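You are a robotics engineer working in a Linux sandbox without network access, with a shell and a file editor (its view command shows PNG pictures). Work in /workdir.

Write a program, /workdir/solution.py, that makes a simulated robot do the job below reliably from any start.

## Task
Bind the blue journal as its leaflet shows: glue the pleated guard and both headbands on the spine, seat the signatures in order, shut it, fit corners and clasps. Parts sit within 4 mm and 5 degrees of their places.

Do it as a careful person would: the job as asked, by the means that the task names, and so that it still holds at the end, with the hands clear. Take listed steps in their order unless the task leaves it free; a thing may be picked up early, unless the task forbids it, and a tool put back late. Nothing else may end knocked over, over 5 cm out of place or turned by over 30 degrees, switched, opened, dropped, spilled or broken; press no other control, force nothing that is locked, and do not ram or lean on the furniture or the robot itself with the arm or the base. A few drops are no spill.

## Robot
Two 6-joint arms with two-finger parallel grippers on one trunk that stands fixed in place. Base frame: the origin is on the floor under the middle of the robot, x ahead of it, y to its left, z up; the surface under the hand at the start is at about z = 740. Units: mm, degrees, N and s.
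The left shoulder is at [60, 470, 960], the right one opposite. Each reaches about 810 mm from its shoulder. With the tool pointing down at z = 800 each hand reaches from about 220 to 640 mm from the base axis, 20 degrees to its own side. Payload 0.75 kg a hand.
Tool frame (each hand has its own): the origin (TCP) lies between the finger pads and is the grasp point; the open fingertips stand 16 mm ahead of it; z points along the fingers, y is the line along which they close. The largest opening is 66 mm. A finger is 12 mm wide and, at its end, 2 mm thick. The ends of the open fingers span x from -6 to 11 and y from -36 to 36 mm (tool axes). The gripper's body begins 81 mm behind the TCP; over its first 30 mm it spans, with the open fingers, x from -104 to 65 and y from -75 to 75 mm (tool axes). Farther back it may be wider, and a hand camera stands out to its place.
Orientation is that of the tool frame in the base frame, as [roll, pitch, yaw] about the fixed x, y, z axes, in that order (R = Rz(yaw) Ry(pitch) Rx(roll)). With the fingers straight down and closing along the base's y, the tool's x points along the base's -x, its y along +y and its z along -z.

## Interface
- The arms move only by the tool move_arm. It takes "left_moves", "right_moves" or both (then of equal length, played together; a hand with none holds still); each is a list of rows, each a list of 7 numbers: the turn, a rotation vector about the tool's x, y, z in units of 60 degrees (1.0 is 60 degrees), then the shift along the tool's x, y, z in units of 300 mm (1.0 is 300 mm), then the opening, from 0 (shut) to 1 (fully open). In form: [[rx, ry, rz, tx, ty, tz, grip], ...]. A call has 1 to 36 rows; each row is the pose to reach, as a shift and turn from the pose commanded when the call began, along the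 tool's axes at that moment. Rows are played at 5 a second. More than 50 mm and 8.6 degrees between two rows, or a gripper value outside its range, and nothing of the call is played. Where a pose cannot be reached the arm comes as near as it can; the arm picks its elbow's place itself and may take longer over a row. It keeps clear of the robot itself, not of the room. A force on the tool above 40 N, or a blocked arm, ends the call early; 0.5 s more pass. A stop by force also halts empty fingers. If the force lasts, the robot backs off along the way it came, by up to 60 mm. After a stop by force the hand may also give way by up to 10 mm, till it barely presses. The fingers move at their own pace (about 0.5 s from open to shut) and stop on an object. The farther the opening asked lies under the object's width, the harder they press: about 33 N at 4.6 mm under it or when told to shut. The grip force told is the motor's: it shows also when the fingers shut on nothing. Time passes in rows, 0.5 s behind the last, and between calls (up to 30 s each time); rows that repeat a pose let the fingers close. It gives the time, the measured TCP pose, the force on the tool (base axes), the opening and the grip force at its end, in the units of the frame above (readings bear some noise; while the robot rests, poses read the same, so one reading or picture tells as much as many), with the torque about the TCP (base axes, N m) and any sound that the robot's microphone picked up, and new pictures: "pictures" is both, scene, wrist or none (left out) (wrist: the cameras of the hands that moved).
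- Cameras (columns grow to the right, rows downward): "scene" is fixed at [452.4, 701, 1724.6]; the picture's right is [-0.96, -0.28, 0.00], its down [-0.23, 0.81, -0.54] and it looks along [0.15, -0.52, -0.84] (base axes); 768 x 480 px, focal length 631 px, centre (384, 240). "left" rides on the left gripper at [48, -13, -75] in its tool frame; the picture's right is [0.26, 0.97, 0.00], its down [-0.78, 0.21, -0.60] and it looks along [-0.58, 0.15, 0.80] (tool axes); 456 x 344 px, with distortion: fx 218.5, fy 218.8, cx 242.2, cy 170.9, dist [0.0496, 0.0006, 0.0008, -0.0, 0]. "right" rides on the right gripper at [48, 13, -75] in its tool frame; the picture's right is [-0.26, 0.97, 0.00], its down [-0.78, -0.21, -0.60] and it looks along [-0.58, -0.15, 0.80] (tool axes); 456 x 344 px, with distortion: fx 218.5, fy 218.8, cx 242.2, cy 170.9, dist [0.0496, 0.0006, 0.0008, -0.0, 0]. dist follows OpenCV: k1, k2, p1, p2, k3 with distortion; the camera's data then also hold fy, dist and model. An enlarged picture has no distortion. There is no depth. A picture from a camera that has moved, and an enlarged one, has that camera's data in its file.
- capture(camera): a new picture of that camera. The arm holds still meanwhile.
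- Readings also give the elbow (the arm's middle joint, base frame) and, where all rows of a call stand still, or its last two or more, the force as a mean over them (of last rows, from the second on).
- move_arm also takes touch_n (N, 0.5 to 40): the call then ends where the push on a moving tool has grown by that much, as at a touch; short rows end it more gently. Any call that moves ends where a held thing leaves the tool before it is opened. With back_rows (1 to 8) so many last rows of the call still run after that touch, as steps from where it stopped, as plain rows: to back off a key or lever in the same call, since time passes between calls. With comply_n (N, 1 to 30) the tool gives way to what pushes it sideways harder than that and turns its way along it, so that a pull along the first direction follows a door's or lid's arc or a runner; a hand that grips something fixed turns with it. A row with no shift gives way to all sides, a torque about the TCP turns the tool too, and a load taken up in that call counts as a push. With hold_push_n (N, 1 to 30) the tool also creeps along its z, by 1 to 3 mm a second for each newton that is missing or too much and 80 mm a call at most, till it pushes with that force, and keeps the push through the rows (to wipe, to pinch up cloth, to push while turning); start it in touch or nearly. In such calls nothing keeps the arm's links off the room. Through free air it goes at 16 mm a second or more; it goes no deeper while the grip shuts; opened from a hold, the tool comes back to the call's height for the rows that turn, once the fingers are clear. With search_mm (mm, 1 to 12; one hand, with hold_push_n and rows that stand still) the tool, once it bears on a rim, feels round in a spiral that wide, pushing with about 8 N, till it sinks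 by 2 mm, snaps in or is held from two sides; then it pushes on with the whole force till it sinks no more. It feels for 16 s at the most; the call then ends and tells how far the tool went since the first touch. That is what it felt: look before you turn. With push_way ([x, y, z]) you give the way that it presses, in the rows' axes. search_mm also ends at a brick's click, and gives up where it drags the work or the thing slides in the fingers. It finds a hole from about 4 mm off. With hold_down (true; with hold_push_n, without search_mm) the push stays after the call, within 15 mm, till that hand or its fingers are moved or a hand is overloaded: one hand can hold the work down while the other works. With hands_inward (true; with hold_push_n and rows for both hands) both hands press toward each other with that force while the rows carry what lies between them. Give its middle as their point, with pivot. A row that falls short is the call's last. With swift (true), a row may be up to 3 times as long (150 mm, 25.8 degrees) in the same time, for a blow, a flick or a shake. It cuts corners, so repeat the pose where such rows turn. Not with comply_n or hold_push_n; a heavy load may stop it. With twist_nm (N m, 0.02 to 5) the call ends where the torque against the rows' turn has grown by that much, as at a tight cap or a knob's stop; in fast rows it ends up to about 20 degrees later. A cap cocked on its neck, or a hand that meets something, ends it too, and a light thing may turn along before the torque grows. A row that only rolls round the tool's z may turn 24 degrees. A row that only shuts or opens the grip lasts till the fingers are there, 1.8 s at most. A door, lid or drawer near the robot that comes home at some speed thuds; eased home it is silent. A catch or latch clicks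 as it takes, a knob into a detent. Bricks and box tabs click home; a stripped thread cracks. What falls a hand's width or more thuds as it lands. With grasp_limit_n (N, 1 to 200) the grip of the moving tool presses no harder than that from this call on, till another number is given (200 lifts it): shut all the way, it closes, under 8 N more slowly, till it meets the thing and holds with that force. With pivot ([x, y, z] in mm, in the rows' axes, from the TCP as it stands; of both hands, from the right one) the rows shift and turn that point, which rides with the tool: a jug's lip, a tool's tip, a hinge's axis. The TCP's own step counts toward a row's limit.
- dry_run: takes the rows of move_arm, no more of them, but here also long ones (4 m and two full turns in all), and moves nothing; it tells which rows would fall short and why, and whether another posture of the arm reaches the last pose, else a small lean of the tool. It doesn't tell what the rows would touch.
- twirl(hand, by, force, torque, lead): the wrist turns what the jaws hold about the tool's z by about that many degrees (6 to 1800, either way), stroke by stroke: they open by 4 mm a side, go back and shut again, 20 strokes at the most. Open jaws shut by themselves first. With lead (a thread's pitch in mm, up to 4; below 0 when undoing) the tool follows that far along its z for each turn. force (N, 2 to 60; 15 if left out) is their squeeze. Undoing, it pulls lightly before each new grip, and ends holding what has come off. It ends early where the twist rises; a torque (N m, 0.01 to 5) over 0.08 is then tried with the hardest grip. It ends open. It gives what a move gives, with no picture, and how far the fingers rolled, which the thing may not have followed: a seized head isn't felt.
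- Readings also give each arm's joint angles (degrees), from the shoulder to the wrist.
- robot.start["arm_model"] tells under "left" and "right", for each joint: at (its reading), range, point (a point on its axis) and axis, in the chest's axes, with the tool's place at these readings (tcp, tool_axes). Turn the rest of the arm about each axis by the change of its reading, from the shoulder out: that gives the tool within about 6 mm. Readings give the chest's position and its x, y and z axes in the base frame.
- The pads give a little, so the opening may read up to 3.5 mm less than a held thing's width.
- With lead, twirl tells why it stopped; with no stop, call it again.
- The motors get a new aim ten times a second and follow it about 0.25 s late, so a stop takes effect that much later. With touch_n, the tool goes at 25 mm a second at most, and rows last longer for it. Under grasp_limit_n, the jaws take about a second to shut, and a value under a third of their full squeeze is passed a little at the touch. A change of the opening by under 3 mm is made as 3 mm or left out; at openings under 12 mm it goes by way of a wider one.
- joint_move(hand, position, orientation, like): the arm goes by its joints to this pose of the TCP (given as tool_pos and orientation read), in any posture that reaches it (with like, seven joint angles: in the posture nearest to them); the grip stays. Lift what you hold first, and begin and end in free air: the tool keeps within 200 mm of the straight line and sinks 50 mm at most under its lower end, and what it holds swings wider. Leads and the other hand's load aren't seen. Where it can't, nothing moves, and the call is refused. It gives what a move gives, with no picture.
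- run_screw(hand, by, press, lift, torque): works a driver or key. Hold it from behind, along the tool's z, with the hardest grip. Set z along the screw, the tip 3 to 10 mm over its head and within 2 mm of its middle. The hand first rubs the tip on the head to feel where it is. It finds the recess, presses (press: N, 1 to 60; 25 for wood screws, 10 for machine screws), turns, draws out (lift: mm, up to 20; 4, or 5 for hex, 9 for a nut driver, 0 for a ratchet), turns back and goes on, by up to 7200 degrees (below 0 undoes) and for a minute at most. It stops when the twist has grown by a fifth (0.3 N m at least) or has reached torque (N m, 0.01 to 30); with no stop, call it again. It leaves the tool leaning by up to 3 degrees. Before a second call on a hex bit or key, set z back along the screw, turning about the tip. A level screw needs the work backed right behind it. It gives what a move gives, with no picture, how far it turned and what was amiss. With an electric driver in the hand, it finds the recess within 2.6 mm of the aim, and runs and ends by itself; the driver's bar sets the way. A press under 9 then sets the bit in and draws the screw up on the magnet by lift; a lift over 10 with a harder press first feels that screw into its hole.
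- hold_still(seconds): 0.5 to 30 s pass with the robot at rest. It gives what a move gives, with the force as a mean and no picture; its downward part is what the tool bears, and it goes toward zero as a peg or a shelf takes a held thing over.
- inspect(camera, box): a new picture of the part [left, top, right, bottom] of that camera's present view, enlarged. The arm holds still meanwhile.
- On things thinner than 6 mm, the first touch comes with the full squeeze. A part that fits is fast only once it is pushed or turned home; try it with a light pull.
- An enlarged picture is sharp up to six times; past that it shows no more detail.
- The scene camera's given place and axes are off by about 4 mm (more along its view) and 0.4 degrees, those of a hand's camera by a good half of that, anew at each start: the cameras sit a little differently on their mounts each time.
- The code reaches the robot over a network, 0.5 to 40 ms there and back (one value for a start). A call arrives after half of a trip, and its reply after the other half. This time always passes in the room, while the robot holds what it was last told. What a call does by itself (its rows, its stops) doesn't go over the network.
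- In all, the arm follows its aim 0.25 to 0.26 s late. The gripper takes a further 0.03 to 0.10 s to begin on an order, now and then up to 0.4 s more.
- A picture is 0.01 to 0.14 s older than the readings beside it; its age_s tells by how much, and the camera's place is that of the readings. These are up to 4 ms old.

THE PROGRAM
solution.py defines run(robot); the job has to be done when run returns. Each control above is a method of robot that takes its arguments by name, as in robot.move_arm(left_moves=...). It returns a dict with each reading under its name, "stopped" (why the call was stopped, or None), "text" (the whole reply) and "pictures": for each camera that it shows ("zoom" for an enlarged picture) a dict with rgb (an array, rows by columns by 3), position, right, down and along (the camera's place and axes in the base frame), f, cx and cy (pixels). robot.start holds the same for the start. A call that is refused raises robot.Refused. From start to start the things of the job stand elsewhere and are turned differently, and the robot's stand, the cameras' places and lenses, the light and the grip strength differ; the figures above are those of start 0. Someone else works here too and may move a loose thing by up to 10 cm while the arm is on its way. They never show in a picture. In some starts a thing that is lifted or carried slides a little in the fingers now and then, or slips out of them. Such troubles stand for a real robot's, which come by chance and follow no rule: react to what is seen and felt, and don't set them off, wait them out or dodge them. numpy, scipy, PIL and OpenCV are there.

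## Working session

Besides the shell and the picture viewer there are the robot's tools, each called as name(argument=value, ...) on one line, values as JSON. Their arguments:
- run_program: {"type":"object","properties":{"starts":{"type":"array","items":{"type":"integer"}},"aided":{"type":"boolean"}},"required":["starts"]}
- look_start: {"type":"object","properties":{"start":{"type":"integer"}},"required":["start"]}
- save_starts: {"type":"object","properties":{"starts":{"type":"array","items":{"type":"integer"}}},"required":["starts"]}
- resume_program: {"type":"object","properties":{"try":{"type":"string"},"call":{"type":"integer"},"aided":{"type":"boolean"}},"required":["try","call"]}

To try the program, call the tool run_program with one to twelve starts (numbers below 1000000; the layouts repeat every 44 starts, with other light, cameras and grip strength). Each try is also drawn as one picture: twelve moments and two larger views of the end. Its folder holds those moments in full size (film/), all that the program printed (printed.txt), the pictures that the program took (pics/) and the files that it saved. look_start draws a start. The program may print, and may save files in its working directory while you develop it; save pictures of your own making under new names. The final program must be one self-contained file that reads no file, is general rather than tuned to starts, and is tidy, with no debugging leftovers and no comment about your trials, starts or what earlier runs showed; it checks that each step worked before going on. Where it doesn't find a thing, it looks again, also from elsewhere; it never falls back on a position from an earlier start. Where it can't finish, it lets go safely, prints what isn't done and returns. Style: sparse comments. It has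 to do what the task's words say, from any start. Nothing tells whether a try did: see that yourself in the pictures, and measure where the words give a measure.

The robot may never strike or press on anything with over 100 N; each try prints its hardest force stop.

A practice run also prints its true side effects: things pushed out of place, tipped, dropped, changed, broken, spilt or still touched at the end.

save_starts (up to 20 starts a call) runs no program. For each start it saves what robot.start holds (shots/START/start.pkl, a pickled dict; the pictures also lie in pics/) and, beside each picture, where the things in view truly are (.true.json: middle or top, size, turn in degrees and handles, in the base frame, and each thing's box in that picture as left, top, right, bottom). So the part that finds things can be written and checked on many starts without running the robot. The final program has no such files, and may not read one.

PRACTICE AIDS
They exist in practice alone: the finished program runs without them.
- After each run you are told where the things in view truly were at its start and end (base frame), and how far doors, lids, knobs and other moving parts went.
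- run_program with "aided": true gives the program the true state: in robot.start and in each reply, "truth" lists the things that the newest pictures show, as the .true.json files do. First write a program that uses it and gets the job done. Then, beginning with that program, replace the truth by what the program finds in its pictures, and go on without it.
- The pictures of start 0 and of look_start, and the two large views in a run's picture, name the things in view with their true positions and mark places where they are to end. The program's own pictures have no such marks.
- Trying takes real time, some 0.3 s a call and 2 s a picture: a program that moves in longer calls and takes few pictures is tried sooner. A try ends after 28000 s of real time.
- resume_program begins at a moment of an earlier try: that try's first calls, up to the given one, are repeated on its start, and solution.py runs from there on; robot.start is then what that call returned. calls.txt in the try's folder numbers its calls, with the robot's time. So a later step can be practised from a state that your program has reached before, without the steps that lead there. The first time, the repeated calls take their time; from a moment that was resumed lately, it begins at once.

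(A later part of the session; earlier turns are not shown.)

```bash
cd /workdir && cat src/e_hand.py src/c_models.py
```

```text
# ---------------------------------------------------------------- one arm with its camera

HUB = np.array([450.0, 0.0, 800.0])
DRIFT = spread(0.8, 0.2)
SAG = np.array([0, -1.25, -0.45, 0, 0, 0])
FRICTION = np.array([0.18, 0.9, 0.25, 0.08, 0.08, 0.2])
SLACK = np.array([0.03, 0.1, 0.05, 0.05, 0.05, 0.05])
PINCH = np.array([3.85, 0, 11.0])
PLAY = np.array([0.3, 0.3, 0.3, 0.4, 0.4, 0.5])
LOWEST, HIGHEST = np.array([-170, -90, 5, -165, 16, -170]), np.array([170, 68, 170, 165, 122, 170])


class Trouble(Exception):
    pass


def picture_pose(picture):
    axes = np.array([picture['right'], picture['down'], picture['along']]).T
    return pose(picture['position'], Rotation.from_matrix(axes).as_matrix())


def between(A, B, t):
    return nudge(A, t * gap_between(B, A))


class Hand:
    """Keeps the tool's true pose from the motor readings and a running calibration."""

    def __init__(self, robot, name):
        self.robot, self.name, self.side = robot, name, SIDE[name]
        self.tool = Frame()
        self.camera = Frame(parent=self.tool)
        self.fingers = [Body('finger', shape, parent=self.tool) for shape in FINGERS]
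        self.palm = Body('palm', palm_shape(self.side), parent=self.tool)
        self.limbs = [Body('arm', LIMB), Body('arm', LIMB)]
        # Joint offsets, error of the base, and what neither explains.
        self.state = np.zeros(18)
        self.cov = np.zeros((18, 18))
        self.cov[:6, :6] = np.diag(np.square([2.0, 1.0, 1.0, 4.0, 2.0, 3.0]))
        self.cov[6:12, 6:12], self.cov[12:, 12:] = spread(7, 0.5), DRIFT
        self.leads = np.array([SAG - FRICTION, SAG + FRICTION])
        self.way, self.run, self.practised = np.zeros((3, 6), int)
        self.q = self.mate = self.held = self.held_gap = None
        self.grip, self.adrift = 1.0, True
        self.update(robot.start)
        self.camera.local = inv(self.told) @ picture_pose(robot.start['pictures'][name])
        self.goal, self.order = self.q, self.q + SAG
        self.aim = forward(self.side, self.order)[0]

    def read(self, reply):
        self.update(reply)
        self.mate.update(reply)

    def update(self, reply):
        get = lambda key: np.array(reply[f'{self.name}_{key}'], float)
        self.reply, self.gap = reply, float(get('finger_gap'))
        self.told = pose(get('tool_pos'), Rotation.from_euler('xyz', get('orientation'), degrees=True).as_matrix())
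        q = np.delete(get('joint angles'), 2)
        T, J = forward(self.side, q)
        q = q + np.linalg.solve(J.T @ J + np.eye(6), J.T @ gap_between(self.told, T))
        if self.q is not None:
            moved = np.abs(q - self.q).max()
            keep = np.exp(-moved / 25 - 0.03 * (moved > 0.08))
            self.state[12:] *= keep
            self.cov[12:] *= keep
            self.cov[:, 12:] *= keep
            self.cov[12:, 12:] += (1 - keep ** 2) * DRIFT
        self.q = q
        self.tool.T = self.true_pose(q)
        for finger, way in zip(self.fingers, (1, -1)):
            finger.local = pose(way * self.gap / 2 * Y)
        self.limbs[0].T, self.limbs[1].T = limbs(self.side, q)

    def base(self):
        return nudge(pose(HUB), self.state[6:12]) @ pose(-HUB)

    def true_pose(self, q):
        return nudge(self.base() @ forward(self.side, q + self.state[:6])[0], self.state[12:])

    def joints_for(self, T):
        return inverse(self.side, inv(self.base()) @ nudge(T, -self.state[12:])) - self.state[:6]

    def ease(self, T):
        """How far a pose is from the ends of the arm's reach, in mm or degrees; below 0 it can't be reached."""
        q = self.joints_for(T)
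        return min(598 - stretch(self.side, inv(self.base()) @ T), 2 * (q - LOWEST).min(), 2 * (HIGHEST - q).min())

    def leeway(self, T, gap):
        """How far the gripper stays from where the robot would stop it: its trunk, the arm's foot and the upper arm."""
        q = self.joints_for(T)
        p = np.vstack([apply(P, shape.corners) for shape, P in self.solids(forward(self.side, q)[0], gap)])
        foot, upper = p - shoulder(self.side), apply(inv(limbs(self.side, q)[0]), p)
        beyond = np.array([(p[:, 0] - 180, p[:, 2] - 841), (np.hypot(*foot.T[:2]) - 117, foot[:, 2] + 63),
                           (np.hypot(*upper.T[:2]) - 56, upper[:, 2] - UPPER)])
        return np.linalg.norm(beyond.clip(0), axis=1).min()

    def sensitivity(self):
        return np.hstack([forward(self.side, self.q + self.state[:6])[1], carry(self.tool.p - HUB), np.eye(6)])

    def prior(self):
        H = self.sensitivity()
        return self.true_pose(self.q), H @ self.cov @ H.T

    def learn(self, T, cov):
        """Takes over a pose of the tool that was fitted from self.prior()."""
        H, before = self.sensitivity(), self.prior()[1]
        gain = self.cov @ H.T @ np.linalg.inv(before)
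        for _ in range(3):
            self.state += gain @ gap_between(T, self.true_pose(self.q))
        self.cov = self.cov - gain @ (before - cov) @ gain.T
        self.tool.T = self.true_pose(self.q)

    def solids(self, T, gap):
        """The gripper at that pose and opening, for clearance()."""
        return [(shape, T @ pose(way * gap / 2 * Y)) for shape, way in zip(FINGERS, (1, -1))] + [(self.palm.shape, T)]

    def send(self, order):
        """A joint move; it ends more exactly than rows do and makes the commanded pose a known one."""
        aim = forward(self.side, order)[0]
        angles = Rotation.from_matrix(aim[:3, :3]).as_euler('xyz', degrees=True)
        try:
            self.read(self.robot.joint_move(hand=self.name, position=aim[:3, 3].tolist(), orientation=angles.tolist(),
                                            like=np.insert(order, 2, 0).tolist()))
        except self.robot.Refused:
            return play({self: [order]})
        self.order, self.aim, self.adrift = order, aim, False
        return self.check()

    @property
    def dropped(self):
        return self.held is not None and self.gap < self.held_gap - 2

    def check(self, may_touch=False):
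        """Whether the last call ran to its end; raises Trouble where it ended badly."""
        stopped = self.reply['stopped']
        cut = bool(stopped) or 'out of reach' in self.reply['text']
        if cut:
            self.goal, self.order, self.adrift = self.q, self.q + self.lead, True
            self.aim = forward(self.side, self.order)[0]
        if self.dropped:
            raise Trouble(f'the {self.held.name} slipped from the fingers')
        if stopped and not may_touch:
            raise Trouble(f'the {self.name} arm was stopped: {stopped}')
        return not cut

    def orders(self, path):
        """Commands for a path of joint angles; each joint is led by what sag and friction hold back in its direction."""
        last, orders = self.goal, []
        for q in path:
            going = np.abs(q - last) > SLACK
            way = np.where(going, q > last, self.way)
            self.run = np.where(way == self.way, self.run, 0) + np.abs(q - last) * going
            before, self.way, last = self.lead, way, np.where(going, q, last)
            if not orders:
                orders.append(self.goal + 0.15 * before + 0.85 * self.lead)
            orders.append(q + self.lead)
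        self.goal = path[-1]
        return orders

    @property
    def lead(self):
        return self.leads[self.way, np.arange(6)]

    def adapt(self, gain):
        """Corrects the leads by the miss of a move that ended in free air."""
        weight = np.array([1, 1, 1, 2.5, 2.5, 2.5])
        J = forward(self.side, self.q)[1] * weight[:, None] * (self.run > 0.2)
        change = np.linalg.solve(J.T @ J + 2 * np.eye(6), J.T @ (weight * gap_between(self.meant, self.tool.T)))
        change *= gain / max(np.abs(change).max(), 1)
        self.leads += 0.35 * change
        self.leads[self.way, np.arange(6)] += 0.65 * change

    def arc(self, A, B, speed=30):
        """Joint angles from A to B, by the joints."""
        a, b = self.joints_for(A), self.joints_for(B)
        n = int(max(np.linalg.norm(B[:3, 3] - A[:3, 3]) / speed, np.abs(b - a).max() / 6)) + 2
        t = np.linspace(0, 1, n + 1)[1:]
        return list(a + np.outer(0.5 * t + 0.5 * t * t * (3 - 2 * t), b - a))

    def straight(self, A, B, speed):
        """Joint angles from A to B, on a straight line."""
        d = gap_between(B, A)
        n = int(max(np.linalg.norm(d[:3]) / speed, np.linalg.norm(d[3:]) / 5)) + 1
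        return [self.joints_for(between(A, B, (k + 1) / n)) for k in range(n)]

    @property
    def meant(self):
        """Where the last motion was meant to end."""
        return self.true_pose(self.goal)

    def follow(self, path, **options):
        return play({self: self.orders(path)}, **options)

    def line(self, T, speed=12, **options):
        return self.follow(self.straight(self.meant, T, speed), **options)

    def shift(self, d, speed=12, **options):
        return self.line(pose(d) @ self.meant, speed, **options)

    def step(self, T):
        """A short, exact move; joints that turn back take up their friction first."""
        lead = self.lead
        ready, order = self.orders([self.joints_for(T)])
        if np.abs(self.lead - lead)[:3].max() > 0.6:
            self.send(ready)
        return self.send(order)

    def settle(self, T, run=-12 * Z, tolerance=0.6, tries=4):
        """Comes to T along the vector run; where it misses, it goes back and allows for the miss."""
        for _ in range(tries):
            goal = self.joints_for(T)
            way = goal - self.joints_for(pose(-run) @ T)
            start = goal - np.where(way > 0, 1, -1) * np.maximum(np.abs(way), PLAY)
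            self.follow(list(np.linspace(self.goal, start, int(np.abs(start - self.goal).max() / 0.8) + 3)[1:]))
            self.adapt(0.2)
            self.step(T)
            self.adapt(0.9 if np.abs(goal - self.practised).max() > 3 else 0.55)
            self.practised = goal
            miss = gap_between(T, self.tool.T)
            if np.linalg.norm(np.r_[miss[:3] - 0.6 * unit(run) * (miss[:3] @ unit(run)), 0.4 * miss[3:]]) < tolerance:
                break
        return miss

    def relax(self):
        """Takes the command back to where the arm stands, so that it no longer presses."""
        self.goal, self.run = self.q, np.zeros(6)
        return play({self: [self.q + self.leads.mean(0)] * 2})

    def jaws(self, gap, **options):
        self.grip = float(np.clip(gap / 66, 0, 1))
        return play({self: [self.order] * (6 if options else 3)}, **options)

    def find_mount(self):
        """Finds how the camera sits on the hand from the outline of the fingers."""
        prior = self.camera.T, spread(2.5, 0.25)
        views = [self.picture()] + [self.picture(apply(f.T, box(14, 14, (0, 16)))) for f in self.fingers]
        search(views[:1], self.fingers, self.fingers, self.camera, prior[1])
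        return refine(views, self.fingers, self.fingers, {self.camera: prior}).share()

    def picture(self, points=None, margin=8):
        """An enlarged view that holds the points, or the whole view."""
        given = self.robot.start['pictures'][self.name]
        return zoomed(self.robot, self.name, given, self.camera, points, margin)


def play(orders, **options):
    """Sends joint commands {hand: list}, all of one length, as rows; False if the robot ended the call early."""
    hands = list(orders)
    poses, last = [], np.array([h.order for h in hands])
    for step in np.stack(list(orders.values()), 1):
        d = np.array([gap_between(forward(h.side, a)[0], forward(h.side, b)[0]) for h, a, b in zip(hands, step, last)])
        n = int(max(np.linalg.norm(d[:, :3], axis=1).max() / 42, np.linalg.norm(d[:, 3:], axis=1).max() / 7.5,
                    np.abs(step - last).max() / 9)) + 1
        poses += [[forward(h.side, q)[0] for h, q in zip(hands, last + (step - last) * (k + 1) / n)] for k in range(n)]
        last = step
    for part in np.array_split(np.array(poses), (len(poses) + 21) // 22):
        rows = {h.name + '_moves': [[*(rotvec(D[:3, :3]) / 60).tolist(), *(D[:3, 3] / 300).tolist(), h.grip]
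                                    for D in inv(h.aim) @ part[:, k]] for k, h in enumerate(hands)}
        hands[0].read(hands[0].robot.move_arm(**rows, **options))
        for k, h in enumerate(hands):
            h.aim, h.order = part[-1, k], last[k]
        if not all([h.check('touch_n' in options) for h in hands]):
            return False
    return True


def zoomed(robot, name, given, camera, points, margin):
    size = np.array(given['rgb'].shape[1::-1], float)
    middle, half = size / 2, size / 2
    if points is not None:
        v = apply(inv(camera.T), points)
        uv = np.array([given['cx'], given['cy']]) + given['f'] * v[:, :2] / np.maximum(v[:, 2:], 20)
        low, high = np.clip(uv.min(0) - margin, 0, size), np.clip(uv.max(0) + margin, 0, size)
        half = size / 2 * np.clip(((high - low) / size).max(), 1 / 6, 1)
        middle = np.clip((low + high) / 2, half, size - half)
    box_ = [int(round(a)) for a in (*(middle - half), *(middle + half))]
    return View(robot.inspect(camera=name, box=box_)['pictures']['zoom'], camera)


# ---------------------------------------------------------------- the parts (mm)

def box(x, y, z):
    return np.array([(a, b, c) for a in span(x) for b in span(y) for c in span(z)], float)


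def span(a):
    return (-a, a) if np.isscalar(a) else a


def prism(profile, axis, ends):
    return np.array([np.insert(np.array(p, float), axis, e) for p in profile for e in span(ends)])


def drum(radii, heights, centre=(0, 0)):
    turn = np.arange(20) * np.pi / 10
    return np.array([(centre[0] + r * np.cos(a), centre[1] + r * np.sin(a), z)
                     for r, z in zip(np.broadcast_to(radii, len(heights)), heights) for a in turn])


def cover_shape(label):
    """The hinge is the x axis; the open cover lies along +y with its inner face at z = 0."""
    solids = [(box(85, (0, 112), (-4, 0)), 'navy'), (box(80.3, (3, 107.5), (0, 0.1)), 'cream')]
    solids += [(box((x - 11, x + 11), (90.5, 112.3), (-4.3, 0.3)), 'brown') for x in (-32, 32)]
    if label:
        solids.append((box(33.2, (25.1, 75), (0.1, 0.2)), 'green', 0.5))
    return Shape(solids, 1)


def signature_shape(colour):
    tab = TAB[colour]
    return Shape([(prism([(-1, 0), (1, 0), (1.85, 3), (1.85, 90), (-1.85, 90), (-1.85, 3)], 0, 73), 'paper'),
                  (box((tab - 10, tab + 10), 2.4, (81, 105)), colour, 2)])


def palm_shape(side):
    """The gripper's body, its two cameras and the wrist."""
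    sizes = [((-26, 24), 75, (-105, -81)), ((-36, 24), 30, (-160, -100)), ((-104, -30), 26, (-140, -88)),
             ((24, 65), (-1 * side, -25 * side), (-100, -72)), ((40, 76), (-1 * side, -25 * side), (-141, -100)),
             (26, 30, (-230, -150))]
    return Shape([(box(*size), 'black', 0) for size in sizes])


# The binding board's origin is the top of the spine where the case lies in the middle of its block.
LEVEL, DECK, MAT = 774.0, -26.0, -34.0
RACK, STANDS, HOLDER = (198, 236, 274, 312, 350), (-285, -345), (65, -335)
ORDER = ('red', 'yellow', 'green', 'blue', 'purple')
TAB = {colour: 24 * (k - 2) for k, colour in enumerate(ORDER)}
PITCH = 7.2

TABLE = Shape([(box((-208, 600), 900, (MAT - 30, MAT)), 'mat', 0)])
BOARD = Shape([(box((-162, 122), 390, (-32, DECK)), 'wood', 0.5), (box(95, 100, (DECK, -4)), 'block', 0.5),
               (drum(24, (DECK, 20), HOLDER), 'cork', 0.5)]
              + [(box((-60, 40), (y + 3 * w, y + 9 * w), (DECK, -4.5)), 'cork', 0.3) for y in RACK for w in (1, -1)]
              + [(box((-140, -50), (y - 2, y + 2), (DECK, 14)), 'steel') for y in STANDS], 1)
SPINE = Shape([(box(85, 23, (-4, 0)), 'navy'), (box(83.4, 21.1, (0, 0.1)), 'lining')], 1)
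FRONT, BACK = cover_shape(True), cover_shape(False)
SIGNATURES = {colour: signature_shape(colour) for colour in ORDER}
GUARD = Shape([(box(75.5, 18.7, (0, 2)), 'grey')] + [(box((73.7 * w, 75.5 * w), 18.7, (0, 15)), 'grey', 3) for w in (1, -1)]
              + [(prism([(y - 0.7, 0), (y + 0.7, 0), (y + 0.7, 15.2), (y, 19.2), (y - 0.7, 15.2)], 0, 75.5), 'grey')
                 for y in PITCH * (np.arange(6) - 2.5)])
BAND = Shape([(box(4, 17.9, (0.85, 11.35)), 'cloth'), (box(3.2, 17.2, (0, 1)), 'cloth', 0),
              (prism([(x * w, z) for w in (1, -1) for x, z in ((4, 11.35), (4, 12), (3.24, 14.35), (1.24, 15.8))], 1, 18), 'stripe')]
             + [(box(3.99, (17.7 * w, 17.89 * w), (0.86, 11.3)), 'cloth', 1.5) for w in (1, -1)])
CLASP = Shape([(box(7.9, 28.9, (0, 1.4)), 'brass'), (drum((4.5, 4.5, 2.7), (1.4, 2.4, 4.4)), 'brass', 0)]
              + [(prism(np.array(leg) * [w, 1], 0, 7.9), 'brass') for w in (1, -1)
                 for leg in ([(28.9, 0), (27.5, 0), (27.5, -14.9), (28.9, -14.9)],
                             [(28.9, -14.9), (27.5, -14.9), (29.1, -19.3), (29.9, -19.3)])])
CORNER = Shape([(box((-24, 1.6), 3.42, (0, 1.2)), 'brass'), (box((0, 1.6), 3.42, (-24, 0)), 'brass')]
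               + [(np.array([(x, w * (y - t), z) for t in (0, 1) for x, y, z in
                             ((0, 3.42, 0), (-24, 3.42, 0), (-22, 3.6, -4), (-2, 4.5, -24), (-0.5, 4.5, -24))]), 'brass')
                  for w in (1, -1)])
BOTTLE = Shape([(drum((10, 17, 17), (31, 37, 105)), 'white'), (drum(9.5, (17, 31)), 'green'), (drum((1.3, 3.7), (0, 17)), 'green')])

TRUNK = Shape([(box((-200, 150), 600, (600, 835)), 'black', 0)], 50)
LIMB = Shape([(box(48, 48, (-40, 335)), 'black', 0)])
BLADE = np.array([(8.7, -0.1, 16), (-1, -0.1, 16), (8.7, 2.15, 16), (-1, 2.15, 16), (18, 4.5, -30), (18, 22.3, -30),
                  (-26.6, 7.05, -55), (-26.6, 22, -55)])
HEEL = np.array([(x, y, z) for x, z in ((16, -30), (27.5, -46), (27.5, -53), (20, -59), (20, -81), (-24, -81), (-24, -52))
                 for y in (1.6 - z / 10, 26)])
FINGERS = [Shape([(BLADE * [1, way, 1], 'black'), (HEEL * [1, way, 1], 'black', 0)]) for way in (1, -1)]
```

```bash
cd /workdir && cat src/f_bench.py; cat lg lp ltr
```

```text
# ---------------------------------------------------------------- the bench: what is where, and how to get there

FLAT = spread((1, 1, 0.02), (0.01, 0.01, 0.7))
APART, PALM_ROOM = 72, 5


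def lean(angle, yaw=0):
    """The tool's axes when its fingers lean away from the robot."""
    return rot(yaw * Z) @ rot(-angle * Y) @ DOWN


def placed(bodies):
    return [(b.shape, b.T) for b in bodies]


def in_sight(eye, target, solids, but):
    """Whether nothing lies between the eye and the target, but within that distance of it."""
    far = np.linalg.norm(target - eye)
    return all(shape.cast(apply(inv(T), eye), ((target - eye) / far @ T[:3, :3])[None])[0][0] > far - but for shape, T in solids)


class Bench:
    def __init__(self, robot):
        self.robot = robot
        self.left, self.right = self.hands = Hand(robot, 'left'), Hand(robot, 'right')
        self.left.mate, self.right.mate = self.right, self.left
        self.scene = Frame(picture_pose(robot.start['pictures']['scene']))
        self.scene_cov = spread(4, 0.4)
        self.table = Body('table', TABLE, pose([500, 0, LEVEL]))
        self.board = Body('binding board', BOARD, pose([500, 90, LEVEL]))
        self.spine = Body('case', SPINE, parent=self.board)
        self.spine.cov = self.spine.play = 0.2 * FLAT
        self.covers = [Body('front board', FRONT, parent=self.spine), Body('back board', BACK, parent=self.spine)]
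        for cover, yaw in zip(self.covers, (0, 180)):
            cover.local = pose(R=rot(yaw * Z)) @ pose(23 * Y)
            cover.cov = cover.play = spread(0.01, (1, 0.01, 0.01))
        self.parts, self.obstacles = [], [Body('trunk', TRUNK)]

    def add(self, name, shape, local, cov, play=0.1 * FLAT):
        part = Body(name, shape, self.board.T @ local, self.board)
        part.cov, part.play, part.origin = cov, play, local
        self.parts.append(part)
        return part

    def things(self, but=()):
        """All that stands on the table."""
        return [b for b in [self.table, self.board, self.spine] + self.covers + self.parts
                if b not in but and not any(b.rides(h.tool) for h in self.hands)]

    def arms(self):
        return [b for h in self.hands for b in h.fingers + h.limbs + [h.palm, h.held] if b]

    def everything(self):
        return self.things() + self.arms()

    # -- seeing

    def scene_view(self, points=None):
        return zoomed(self.robot, 'scene', self.robot.start['pictures']['scene'], self.scene, points, 4)

    def find(self, thing, marks, radius, yaws):
        """Finds the binding board or the case in the scene camera's view, by those marks on it."""
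        view, before = self.scene_view(), (thing.T, self.scene.T)
        thing.T = scan(view, marks, self.things(), thing, radius, 7, yaws)[0][1]
        search([view], marks, self.everything(), thing, 4 * FLAT)
        ends = [box(140, (0, y), 10) for y in (390, -390)] if thing is self.board else [box(90, 140, (0, 110))]
        views = [view] + [self.scene_view(apply(thing.T, end)) for end in ends]
        priors = {thing: (thing.T, 16 * FLAT), self.scene: (self.scene.T, self.scene_cov)}
        fit = refine(views, marks, self.everything(), priors)
        self.note('find', None, what=thing.name, share=fit.share(), p=thing.p, yaw=heading(thing.T))
        if fit.share() < 0.5:
            thing.T, self.scene.T = before
            return False
        self.scene_cov = spread(0.5, 0.03)
        return True

    def find_board(self, radius, yaws, but=()):
        marks = [b for b in self.marks() if b not in but]
        if not (self.find(self.board, marks, radius, yaws) or self.find(self.board, marks, 300, range(-32, 33, 4))):
            raise Trouble('the binding board is not to be found')
        self.doubt_hands()

    def doubt_hands(self):
        """The hands are calibrated by the binding board, so they take over what is unsure about its place."""
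        for hand in self.hands:
            hand.cov[6:12, 6:12] += spread((1.5, 1.5, 0), (0, 0, 0.2))

    def marks(self):
        """The things whose places are known well enough to find a camera by them."""
        return [b for b in self.things([self.table]) if b.cov is None or np.trace(b.cov[:3, :3]) < 3]

    def locate(self, hand):
        """Finds the hand from its whole view, and gives that."""
        view, world, marks = hand.picture(), self.everything(), self.marks()
        T, cov = hand.prior()
        best = 0, T
        for k in range(3):
            hand.tool.T = T
            if k or np.trace(cov[:3, :3]) > 9:
                search([view], marks, world, hand.tool, cov * (1 + k), tries=3000)
                search([view], marks, world, hand.tool, spread(2, 0.7))
            fit = refine([view], marks, world, {hand.tool: (T, cov)})
            if fit.share() > best[0]:
                best = fit.share(), hand.tool.T
            if fit.share() > 0.62:
                break
        hand.tool.T = best[1] if best[0] > 0.45 else T
        self.note('locate', view, hand, share=best[0], n=fit.length()[1], d=gap_between(best[1], T))
        if best[0] <= 0.45 and fit.length()[1] > 500:
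            raise Trouble('the binding board is not where it was')
        return view

    def look(self, hands, things=(), spots=None):
        """Fits the hands and the things to new pictures of the spots (lists of points; else the things themselves)."""
        views, priors = [], {}
        for hand in hands:
            priors[hand.tool] = hand.prior()
            views += [self.locate(hand)] + [hand.picture(p) for p in spots or [b.corners for b in things]]
        world = self.everything()
        seen = self.marks() + [b for b in things if b not in self.marks()]
        priors.update({thing: (thing.T, turned(thing.cov + thing.play, thing.parent.R)) for thing in things})
        was = {frame: frame.local for frame in priors}

        def fitted(priors):
            for frame in priors:
                frame.local = was[frame]
            for thing in things:
                if np.trace(priors[thing][1]) > 12:
                    search(views, [b for b in world if b.rides(thing)], world, thing, priors[thing][1], 2500)
            return refine(views, seen, world, priors, widths=(5, 3, 1.8)), {frame: frame.local for frame in priors}, priors

        fit, poses, priors = fitted(priors)
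        for thing in things:
            if fit.share(thing) < 0.62:
                stray = 200 * thing.play if thing.stray is None else thing.stray
                strayed = fitted({**priors, thing: (priors[thing][0], priors[thing][1] + turned(stray, thing.parent.R))})
                if strayed[0].share(thing) > fit.share(thing) + 0.12:
                    self.note('STRAYED', None, what=thing.name, was=fit.share(thing), now=strayed[0].share(thing))
                    fit, poses, priors = strayed
        for frame, local in poses.items():
            frame.local = local
        for hand in hands:
            hand.learn(hand.tool.T, fit.cov[hand.tool])
        for thing in things:
            thing.cov = turned(fit.cov[thing], thing.parent.R.T)
        for v in views:
            self.note('look', v, fit=fit, things=things, priors=priors, was=was, last=v is views[-1])
        return fit

    def note(self, *a, **k):
        pass

    # -- moving

    def room(self, hand, T, gap=None, but=(), most=25.0):
        """How far the gripper at T, and what it holds, is from the things on the table and from the robot."""
        gap = hand.gap if gap is None else gap
        *mine, palm = hand.solids(T, gap)
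        most, others = min(most, 3 * hand.leeway(T, gap)), placed(self.things(but) + self.obstacles)
        if hand.held and hand.held not in but:
            mine.append((hand.held.shape, T @ hand.held.local))
        return clearance(mine, others, clearance([palm], others, most + PALM_ROOM) - PALM_ROOM)

    def apart(self, hand, T):
        """How far the gripper at T is from the other one."""
        return clearance(hand.solids(T, hand.gap), placed(hand.mate.fingers + [hand.mate.palm]), APART)

    def bottom(self, hand, T):
        solids = hand.solids(T, 66) + ([(hand.held.shape, T @ hand.held.local)] if hand.held else [])
        return min(apply(P, shape.corners)[:, 2].min() for shape, P in solids)

    def top(self):
        return max(b.corners[:, 2].max() for b in self.things())

    def raised(self, hand, T, height):
        """T lifted till nothing of the hand is under that height; it leans and draws in as far as the reach asks for."""
        inward = unit((shoulder(hand.side) - T[:3, 3]) * [1, 1, 0])
        axis = T[:3, 1] * np.sign(np.cross(T[:3, 2], T[:3, 1]) @ inward)
        for k in range(30):
            P = nudge(T, np.r_[10 * max(k - 6, 0) * inward, 6 * min(k, 6) * axis])
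            P = above(P, max(height - self.bottom(hand, P), 0))
            if hand.ease(P) > 4:
                return P
        return T

    def free(self, hand, start, path, need):
        dense = [hand.true_pose(q) for a, b in zip([hand.joints_for(start)] + path, path) for q in ((a + b) / 2, b)]
        least = min(self.apart(hand, start), APART) - 6
        return all(self.room(hand, T, most=need + 1) > need and self.apart(hand, T) > least for T in dense)

    def route(self, hand, start, T):
        """Joint angles from start to T through free air: directly where there is room, else over the top."""
        first, last = (min(0.7 * self.room(hand, P) - 1, 16) for P in (start, T))
        path = hand.arc(start, T)
        if self.free(hand, start, path, max(min(first, last), min(np.linalg.norm(T[:3, 3] - start[:3, 3]) / 6 - 15, 12))):
            return path
        for height in self.top() + np.array([-75, -45, -10, 25, 85]):
            A, B = self.raised(hand, start, height), self.raised(hand, T, height)
            up, over, down = hand.straight(start, A, 22), hand.arc(A, B), hand.straight(B, T, 18)
            if self.free(hand, A, over, 16) and self.free(hand, start, up, first) and self.free(hand, B, down, last):
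                return up + over + over[-1:] + down
        return None

    def get_to(self, hand, T, may_ask=True):
        """Moves to T, if there is a free way; the other hand makes way where it has to."""
        if hand.adrift:
            hand.step(hand.tool.T)
        path = self.route(hand, hand.meant, T) if self.apart(hand, T) >= APART else None
        if path is None:
            return may_ask and self.get_to(hand.mate, self.parking(hand.mate, [0]), False) and self.get_to(hand, T, False)
        if not hand.follow(path + path[-1:]):
            raise Trouble(f'the {hand.name} arm fell short on its way')
        hand.adapt(0.35)
        return True

    def travel(self, hand, T):
        if not self.get_to(hand, T):
            raise Trouble(f'the {hand.name} arm has no free way')

    def parking(self, hand, turns=(-30, -55, 0, 25)):
        """A pose over the hand's own side of the table that is, as far as can be, out of the scene camera's way."""
        spots = apply(self.board.T, list(product((-180, -20, 140), range(-400, 401, 100), [0])))
        options = []
        for turn in turns:
            R = rot(turn * hand.side * Z)
            T = pose(shoulder(hand.side) + R @ [270, 0, 60], R @ lean(0))
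            arm = hand.solids(T, 66) + [(LIMB, P) for P in limbs(hand.side, inverse(hand.side, T))]
            options.append((sum(not in_sight(self.scene.p, p, arm, 0) for p in spots), T))
        return min(options, key=lambda option: option[0])[1]

    def park(self):
        for hand in sorted(self.hands, key=lambda hand: -hand.tool.p[2]):
            self.travel(hand, self.parking(hand))

    def viewpoint(self, hand, target, distance, dip, yaw, busy=(), around=((0, 0, 0),)):
        """A pose from which the hand's camera sees the target from about that distance and direction, clear of the busy solids."""
        camera, options = hand.camera.local, []
        for more, up, side, steeper, turn in product(range(0, 250, 25), (0.4, 0.25, 0.55), (0, -0.4, 0.4),
                                                     (0, -10, 10, 20, -20, 35), (0, -15, 15, -35, 35)):
            cost = more / 50 + abs(up - 0.4) * 3 + abs(side) + abs(steeper) / 12 + abs(turn) / 18
            options.append((cost, distance + more, (side, -up, 1), dip + steeper, yaw + turn))
        for _, far, spot, down, way in sorted(options):
            sight = camera[:3, :3] @ unit(np.array(spot))
            level = DOWN @ sight
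            R = lean(np.degrees(np.arctan2(-level[2], level[0])) - down)
            R = rot((way - np.degrees(np.arctan2((R @ sight)[1], (R @ sight)[0]))) * Z) @ R
            T = pose(target - R @ (camera[:3, 3] + sight * far), R)
            if (hand.ease(T) > 8 and all(in_sight(apply(T, camera[:3, 3]), target + d, placed(self.things()), 15) for d in around)
                    and self.room(hand, T) > 20 and clearance(hand.solids(T, hand.gap), busy, APART + 6) > APART + 5):
                return T
        return None
#!/bin/bash
# lg START [grep-regex] [width] [from-regex] [to-regex]: the newest log of that start
d=$(ls -d /workdir/runs/*_start$1 | tail -1); sed -n "/${4:-.}/,/${5:-ZZZZ}/p" $d/log.txt | grep -vE '^  >> [0-9]+ [a-z_]+  stops so far' | sed -E 's/ ?\(the readings are from.*//; s/; the commanded pose.*//; s/-0\.0/0/g; s/([ [])0\.0/\10/g; s/\.00\b//g' | grep -E "${2:-.}" | cut -c1-${3:-200}
#!/bin/bash
# compact story of a log: lp START FROM TO
./lg $1 '==|Trouble|>>|plan|take|lower|fitted|lead|second|parts|drag|seat|square|STRAY' 400 "$2" "$3" | grep -v 'changed by as much' | sed -E 's/ call ([0-9]+) clock/ c\1 t/; s/what=//; s/pleated guard/guard/g; s/headband/band/g; s/ n=[0-9]+//; s/cost=([0-9]+)[.0-9]* awk=([0-9]+)[.0-9]* slants=/c\1 a\2 /; s/ open=[0-9.]+//; s/([0-9])\.0\b/\1/g; s/ at=//; s/end=\[[^]]*\] //; s/lower miss=\[[^]]*\]/lower/; s/^  //' | cut -c1-${4:-130} | awk '{ if ($1=="plan") printf "%s; ", substr($0,6); else print }'
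#!/bin/bash
# troubles of a start
./lg $1 '^==|Trouble|>>|  at |STRAY|GONE|glue p|flaw' ${2:-150} | grep -v 'changed by as much' | awk '/^==/{h=$0;next}{if(h)print substr(h,1,46);h="";print}' | head -${3:-30}
```

```bash
cd /workdir && ./lg 94 . 230 '^== 14 ' | head -40; python3 t70.py 054
```

```text
== 14 a clasp call 822 clock 932 cpu 116
  plan what=clasp n=46 cost=3.39 awk=1.86 slants=[20.0 20.0] at=[0 0 -6.0] open=66
  plan what=clasp n=45 cost=3.39 awk=1.73 slants=[20.0 20.0] at=[0 0 -6.0] open=66
  look260 0.77 | tool [1.0 -1.2 -0.1 0.4 0.4 0.1] | clasp 0.77 [-0.1 -0.8 -0.1 0 0 0.3]
  look262 0.77 | tool [0.2 -0.3 -0.4 0.1 0 0.1] | clasp 0.76 [-0.1 -0.2 0 0 0 0.2]
  take end=[-0.6 -0.3 0.2 0.1 -0.2 0.8] gap=57.90 what=clasp est=[221.4 -200.5 759.7][0 0] true=[224.0 -195.0 760.0]y-96T0
  >> 838 move_arm stopped in row 6 (right hand): the held thing left the tool
  at check:757 < play:878 < follow:808 < line:811 < take:1543 < fetch:1908
Trouble: the clasp slipped from the fingers
  opened [-1.4 -0.7 -0.2 0.1 0.3 0.2]
  find what=binding board share=0.81 p=[366.4 0.5 774.0] yaw=0.13
  find what=case share=0.72 p=[365.7 0.6 774.2] yaw=1.76
== 14 a clasp call 853 clock 964 cpu 120
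  look264 0.82 | tool [0.2 -0.1 0.3 0.1 -0.1 -0.1]
  look265 0.76 | tool [0.8 -0.2 -0.4 0 0.1 0.1]
  look266 0.7 | tool [-0.6 -0.2 0.5 0 0 0.1]
  look267 0.87 | tool [-0.1 -0.1 0.6 0 0 0]
  lead 268 00 [272.2 -251.7] clasp [286.3 -241.0 -26.1] y135 T90
  look269 0.78 | tool [0.2 0.4 -0.4 0 0 0.1]
  look270 0.84 | tool [-0.2 -0.8 0.2 0.2 -0.1 -0.1]
  lead 271 0.49 [261.4 -222.9] clasp [274.6 -222.8 -26.1] y131 T90
  loc 272 right 0 0 [0 0 0 0 0 0]
  look273 0 | tool [0 0 0 0 0 0]
  second 274 00 [274.6 -222.8] clasp [289.3 -224.4 -26.1] y18 T90
  look275 0.87 | tool [0.7 0.1 0 0 0.1 0]
  lead 276 00 [283.8 -195.0] clasp [288.7 -208.0 -26.1] y44 T90
  lead 277 00 [272.0 -255.2] clasp [287.3 -243.9 -26.1] y85 T90
  look278 0.77 | tool [-0.1 -0.4 0.6 0.1 0 0.1]
  lead 279 00 [269.6 -239.3] clasp [282.8 -236.5 -26.1] y126 T90
  look280 0.79 | tool [0 0.2 -0.2 0.1 0 0]
  lead 281 0.39 [280.4 -333.1] clasp [304.2 -319.8 -26.1] y95 T90
  look282 0.65 | tool [-0.3 0.2 0.4 0 0.1 0]
  at need:1406 < ready:1852 < fetch:1907 < fit:1966 < fit_clasp:2051
Trouble: a clasp is not to be found
  find what=binding board share=0.81 p=[366.7 0.1 774.0] yaw=0.10
  find what=case share=0.72 p=[365.9 0.5 774.2] yaw=1.71
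== 14 a clasp call 894 clock 1025 cpu 134
  look284 0.81 | tool [-0.3 -0.1 0.2 0.1 0 -0.1]
  look285 0.76 | tool [0.6 -0.2 -0.4 0 0.1 0]
  look286 0.7 | tool [-0.4 -0.3 0.5 0 0 0.1]
054_start100 G .5,-1.0 z9 B(out) 0.8,-0.5 -1.2,-0.6 cov 89.8 91.2 | S .8,1.6T3 1.6,.8T2 1.5,-1.0 .4,-.8 .2,-.6 | C .5,2.6 .5,2.4 | K max 2.0 n4 z[100, 105]
054_start101 G .3,-1.0 z9 B(out) -0.0,0.3 0.6,-1.3 cov 91.7 91.5 | S -.3,-1.4 .5,-.2T1 -.6,1.0T3 1.1,-.8 .9,-.6 | C -.6,2.1 -.6,2.9 | K max 2.6 n4 z[100, 105]
054_start102 G .5,-1.0 z9 B(out) 1.8,-1.1T7 0.8,-0.9 cov 89.3 90.7 | S -.3,-.4 -.4,.8T1 -.5,2.0T3 .4,1.2T3 1.3,1.4T3 | C -.5,1.4 .5,1.6 | K max 2.3 n4 z[100, 105]
054_start107 G 1.5,-.0 z9 B(out) -1.2,0.4T2 cov 90.0 89.7 | S 1.8,-.4 .6,-.2 1.5,1.0T1 .4,2.2T3 .2,.4T1 | C -.5,-.4 -.5,-.6 | K max 1.4 n4 z[100, 105]
054_start110 G .5,-.0 z9 B(out) 0.8,0.5 -0.2,-0.5 cov 91.7 90.8 | S -.1,-.4 -.3,-.2 -.5,.0 -.7,.2 -1.0,-.6 | C .4,-2.0 .5,-1.0 | K max 2.0 n4 z[100, 105]
054_start111 G .7,-.0 z9 B(out) -0.4,-1.3 cov 88.9 92.0 | S -.2,1.6T2 -.3,1.8T3 -.3,-1.0 -.4,-.8 .5,-.6 | C -1.3,3.7 -.3,3.3 | K max 3.1 n4 z[100, 105]
054_start113 G .6,-1.0 z9 B(out) 0.6,0.6 cov 92.0 90.6 | S -.1,-.4T1 -.2,.8T2 .7,2.0T3 -.5,1.2T3 1.4,1.4T3 | C -1.3,1.4 -.3,.6 | K max 4.0 n4 z[100, 105]
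054_start88 G -.0,-1.0 z9 B(out) 0.3,1.4 cov 91.6 89.2 | S .4,.6T2 .2,.8T3 -1.0,1.0T3 -.2,.2T2 .5,-1.6 | C -.1,-3.0 -1.0,-1.9 | K max 3.2 n4 z[100, 105]
054_start94 G -.5,-1.0 z9 B(out) 1.8,0.4 -0.2,-1.4 cov 89.4 89.9 | S -.0,1.6T3 -1.3,.8T1 -.4,2.0T3 -.6,2.2T3 .1,1.4T3 | C -68.5,-198.1 -298.8,-206.2T180 | K max 324.1 n4 z[-716, -14, 2]
054_start95 G .5,-.0 z9 B(out) -0.2,1.4 1.8,-1.4T10 cov 90.0 90.4 | S 1.0,1.6T2 -.3,.8T2 1.5,-.0 .3,-.8 1.1,-.6 | C -1.5,1.1 .5,-.1 | K max 1.6 n4 z[100, 105]
054_start96 G .5,-1.0 z9 B(out) 0.8,-0.7 0.8,0.7 cov 91.0 89.8 | S -.4,.6T3 -.4,.8T3 -.5,1.0T3 -.5,1.2T3 .4,-1.6 | C .5,-1.3 -.5,-1.7 | K max 1.6 n4 z[100, 105]
054_start98 G .5,-.0 z9 B(out) 0.8,0.3 0.8,0.7 cov 89.7 91.4 | S -.2,-.4 .7,-.2 -.5,.0 -.7,-.8 .2,-.6 | C -1.4,3.3 .5,1.7 | K max 2.7 n4 z[100, 105]
```

```bash
cd /workdir && for d in runs/054*; do echo $d $(grep -E '^ *take' $d/log.txt | grep clasp | sed -E 's/.*gap=([0-9.]+).*/\1/' | tr '\n' ' '); done; cat dbg.py
```

```text
runs/054_start100 57.80 57.60
runs/054_start101 57.80 57.80
runs/054_start102 58.00 58.00
runs/054_start107 57.90 57.60
runs/054_start110 57.70 57.70
runs/054_start111 57.70 57.70
runs/054_start113 57.60 57.80
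runs/054_start88 58.00 58.00
runs/054_start94 57.90
runs/054_start95 57.80 57.60
runs/054_start96 57.80 57.60
runs/054_start98 57.80 57.80


import pickle, time, io, traceback, os
np.set_printoptions(precision=2,suppress=True,linewidth=190)
DOWNS=[];LOG=[];TAG=[''];_f=open('log.txt','w');_print=print
def print(*a):
    _print(*a,file=_f,flush=True)
    if str(a[0]).startswith(('Not done','The journal')): _print(*a)
def jpg(rgb,q=93): return cv2.imencode('.jpg',rgb,[1,q])[1]
def overlay(v,edges):
    im=cv2.resize(v.rgb,None,fx=1.5,fy=1.5,interpolation=cv2.INTER_CUBIC) if v.size[0]<600 else v.rgb.copy();S=im.shape[1]/v.size[0]
    for e in edges:
        if e.view is v:
            for (a,b),w in zip(v.project(e.points())[0],e.match(1.0)[1]): cv2.circle(im,(int(((a+.5)*S-.5)*16),int(((b+.5)*S-.5)*16)),16,(0,255,0) if w>.5 else (255,0,255),-1,cv2.LINE_AA,4)
    return im
def keep(name,v,b,edges=None,**k):
    LOG.append(dict(name=f'{len(LOG)}:{TAG[0]}:{name}',pic=dict(jpg=jpg(v.rgb),f=v.f,cx=v.centre[0]+.5,cy=v.centre[1]+.5),cam=v.camera.T.copy(),shown=jpg(overlay(v,edges),80) if edges else None,world=[(x.name,x.T.copy()) for x in b.everything()],**k))
def dump(): pickle.dump(LOG,open('log.pkl','wb'))
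def f6(d): return '['+' '.join(f'{a:.1f}' for a in d)+']'
def fmt(x): return x if isinstance(x,str) else f6(x) if np.ndim(x) else f'{x:.2f}'
def brief(b,p):
    T=inv(b.board.T)@p.T
    return f"{p.name} {f6(apply(T,p.shape.middle))} y{np.degrees(np.arctan2(T[1,1],T[0,1]))%180:.0f} T{np.degrees(np.arccos(min(T[2,2],1))):.0f}"
def _note(self,kind,v,hand=None,**k):
    if kind=='locate':
        if k['share']<.62 or np.abs(k['d'][:3]).max()>5: print('  loc',len(LOG),hand.name,round(k['share'],2),int(k['n']),f6(k['d']))
        if k['share']<=.5: keep('lost',v,self)
    elif kind=='down': DOWNS.append(k['miss'])
    elif kind=='look':
        keep(kind,v,self,k['fit'].edges)
        if k['last']: print(f'  look{len(LOG)-1}',round(k['fit'].share(),2),*[f"| {f.name} {k['fit'].share(f):.2f} {f6(gap_between(f.local,k['was'][f]))}" if isinstance(f,Body) else '| tool '+f6(gap_between(f.T,T)) for f,(T,c) in k['priors'].items()])
    elif kind in('lead','second'):
        es=outline([v],[k['part']],self.things());[e.measure(4) for e in es];keep(kind,v,self,es,spot=k['spot']);print(' ',kind,len(LOG)-1,f"{k['score']:.2f}",f6(k['spot'][:2]),brief(self,k['part']))
    else:
        p=k.pop('part',None)
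        if DOWNS: print('  down',*['%.0f:%.1f,%.1f,%.1f'%tuple(d) for d in DOWNS]);DOWNS.clear()
        if p:
            k['what']=p.name.split()[-1]
            near=[t for t in LATEST if p.name.split()[-1] in t['name'] and np.linalg.norm(t['centre']-p.middle)<25]
            if near:
                t=min(near,key=lambda t:np.linalg.norm(t['centre']-p.middle));k['est']=f"{f6(p.middle)}{f6(rotvec(p.R@rot(-heading(p.T)*Z))[:2])}";k['true']=f"{f6(t['centre'])}y{t['yaw']:.0f}T{t['tilt']}"
        print(' ',kind,*[f'{a}={fmt(x)}' for a,x in k.items()],*(['true',[TRUE[n]['now'] for n in sorted(TRUE)[::-1]]] if TRUE and int(TAG[0])>10 and kind in('cover','square','fitted') else []))
        if v is not None: keep(kind,v,self)
Bench.note=_note
def alltruth(robot):
    out=[]
    for c in('scene','left','right'):
        for t in robot.capture(camera=c).get('truth',[]):
            if not any(t['name']==u['name'] and np.abs(np.subtract(t['centre'],u['centre'])).max()<2 for u in out): out.append(t)
    return out
TRUE={};LATEST=[];DRAG=[0];_drag=Job.drag
def _dragging(b,g):
    DRAG[0]=1
    try: _drag(b,g)
    finally: DRAG[0]=0;TRUE.clear()
Job.drag=_dragging
_jaws=Hand.jaws
def _jw(h,gap,**o):
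    T=h.tool.T;was=h.grip;r=_jaws(h,gap,**o)
    if was==0: print('  opened',f6(gap_between(h.tool.T,T)))
    return r
Hand.jaws=_jw
class Proxy:
    def __init__(s,robot,n=0): s.r=robot;s.n=n;s.start=robot.start;s.Refused=robot.Refused
    def __getattr__(s,k):
        f=getattr(s.r,k)
        def g(**a):
            try: out=f(**a)
            except s.Refused as e: print('  >> REFUSED',k,str(e)[:200]);raise
            s.n+=1
            if out.get('truth'): LATEST[:]=out['truth']
            for t in out.get('truth',[]):
                if 'pivot' in t:
                    o=TRUE.get(t['name']);TRUE[t['name']]=t
                    if o and t['name']=='case front board' and np.abs(np.subtract(o['pivot'],t['pivot'])).max()>4 and not DRAG[0]: print('  >> CASE MOVED',s.n,k,o['pivot'],t['pivot'])
            extra=[x for x in out['text'].split('\n') if x and not x.startswith(('left','right','chest','clock','picture','zoom','stops so far'))] if k in('move_arm','joint_move','hold_still') else []
            if extra or out.get('stopped'): print('  >>',s.n,k,out.get('stopped') or '',' / '.join(extra)[:200])
            return out
        return g
def _shapes():
    d={k:v for k,v in globals().items() if isinstance(v,Shape)};d.update({'s'+k:v for k,v in SIGNATURES.items()});d.update(f0=FINGERS[0],f1=FINGERS[1]);return d
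def save(b,name,**extra):
    names={id(v):k for k,v in _shapes().items()};names[id(b.robot)]='robot';f=io.BytesIO()
    class P(pickle.Pickler):
        def persistent_id(s,o):
            if isinstance(o,type) and o.__name__ in globals() and globals()[o.__name__] is o and o.__module__==Frame.__module__: return 'class:'+o.__name__
            return names.get(id(o))
    st={k:v for k,v in b.robot.start.items() if k!='truth'};st['pictures']={c:{**p,'rgb':np.zeros(p['rgb'].shape[:2]+(0,))} for c,p in st['pictures'].items()}
    for h in b.hands: h.reply={k:v for k,v in h.reply.items() if k not in('pictures','truth')}
    P(f).dump((b.__dict__,st,b.robot.n,extra));open(f'ck_{name}.pkl','wb').write(f.getvalue())
def load(robot,path):
    p=Proxy(robot);d=_shapes();d['robot']=p
    class U(pickle.Unpickler):
        def persistent_load(s,k): return globals()[k[6:]] if k.startswith('class:') else d[k]
    b=object.__new__(Job);b.__dict__,p.start,p.n,extra=U(open('/workdir/runs/'+path,'rb')).load();b.left.read(robot.start) if 'left_tool_pos' in robot.start else 0;return b
_steps=Job.steps;FIRST=[0];LAST=[99]
def _logged(b):
    def wrap(k,name,step):
        def go():
            TAG[0]=str(k);save(b,f'{k}_{b.robot.n}');print(f"== {k} {name} call {b.robot.n} clock {b.left.reply['clock']:.0f} cpu {time.process_time():.0f}")
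            try: step()
            except Trouble as e: print('  at',' < '.join(f'{x.name}:{x.lineno}' for x in traceback.extract_tb(e.__traceback__)[:0:-1][:6]));keep('trouble',b.scene_view(),b);raise
            if k==1: print('  parts',*[brief(b,p)+';' for p in b.parts if p.shape in LOOSE])
        return go
    return [(n,wrap(k,n,s)) for k,(n,s) in enumerate(_steps(b))][FIRST[0]:LAST[0]+1]
Job.steps=_logged
def verdict(b):
    """true end state relative to the case"""
    T=alltruth(b.robot);pickle.dump(T,open('truth.pkl','wb'))
    for t in T: print('  T',t['name'],t['centre'],t.get('yaw'),t.get('tilt'),t.get('now',''))
def finish(b):
    try:
        b.work();print(f"== end clock {b.left.reply['clock']:.0f} cpu {time.process_time():.0f}")
        keep('end',b.scene_view(apply(b.spine.T,box(90,40,(0,120)))),b)
        if AIDED[0]: verdict(b)
    except Exception: print(traceback.format_exc());raise
    finally: dump()
AIDED=[0]
def run(robot):
    AIDED[0]='truth' in robot.start
    finish(Job(Proxy(robot)))
```

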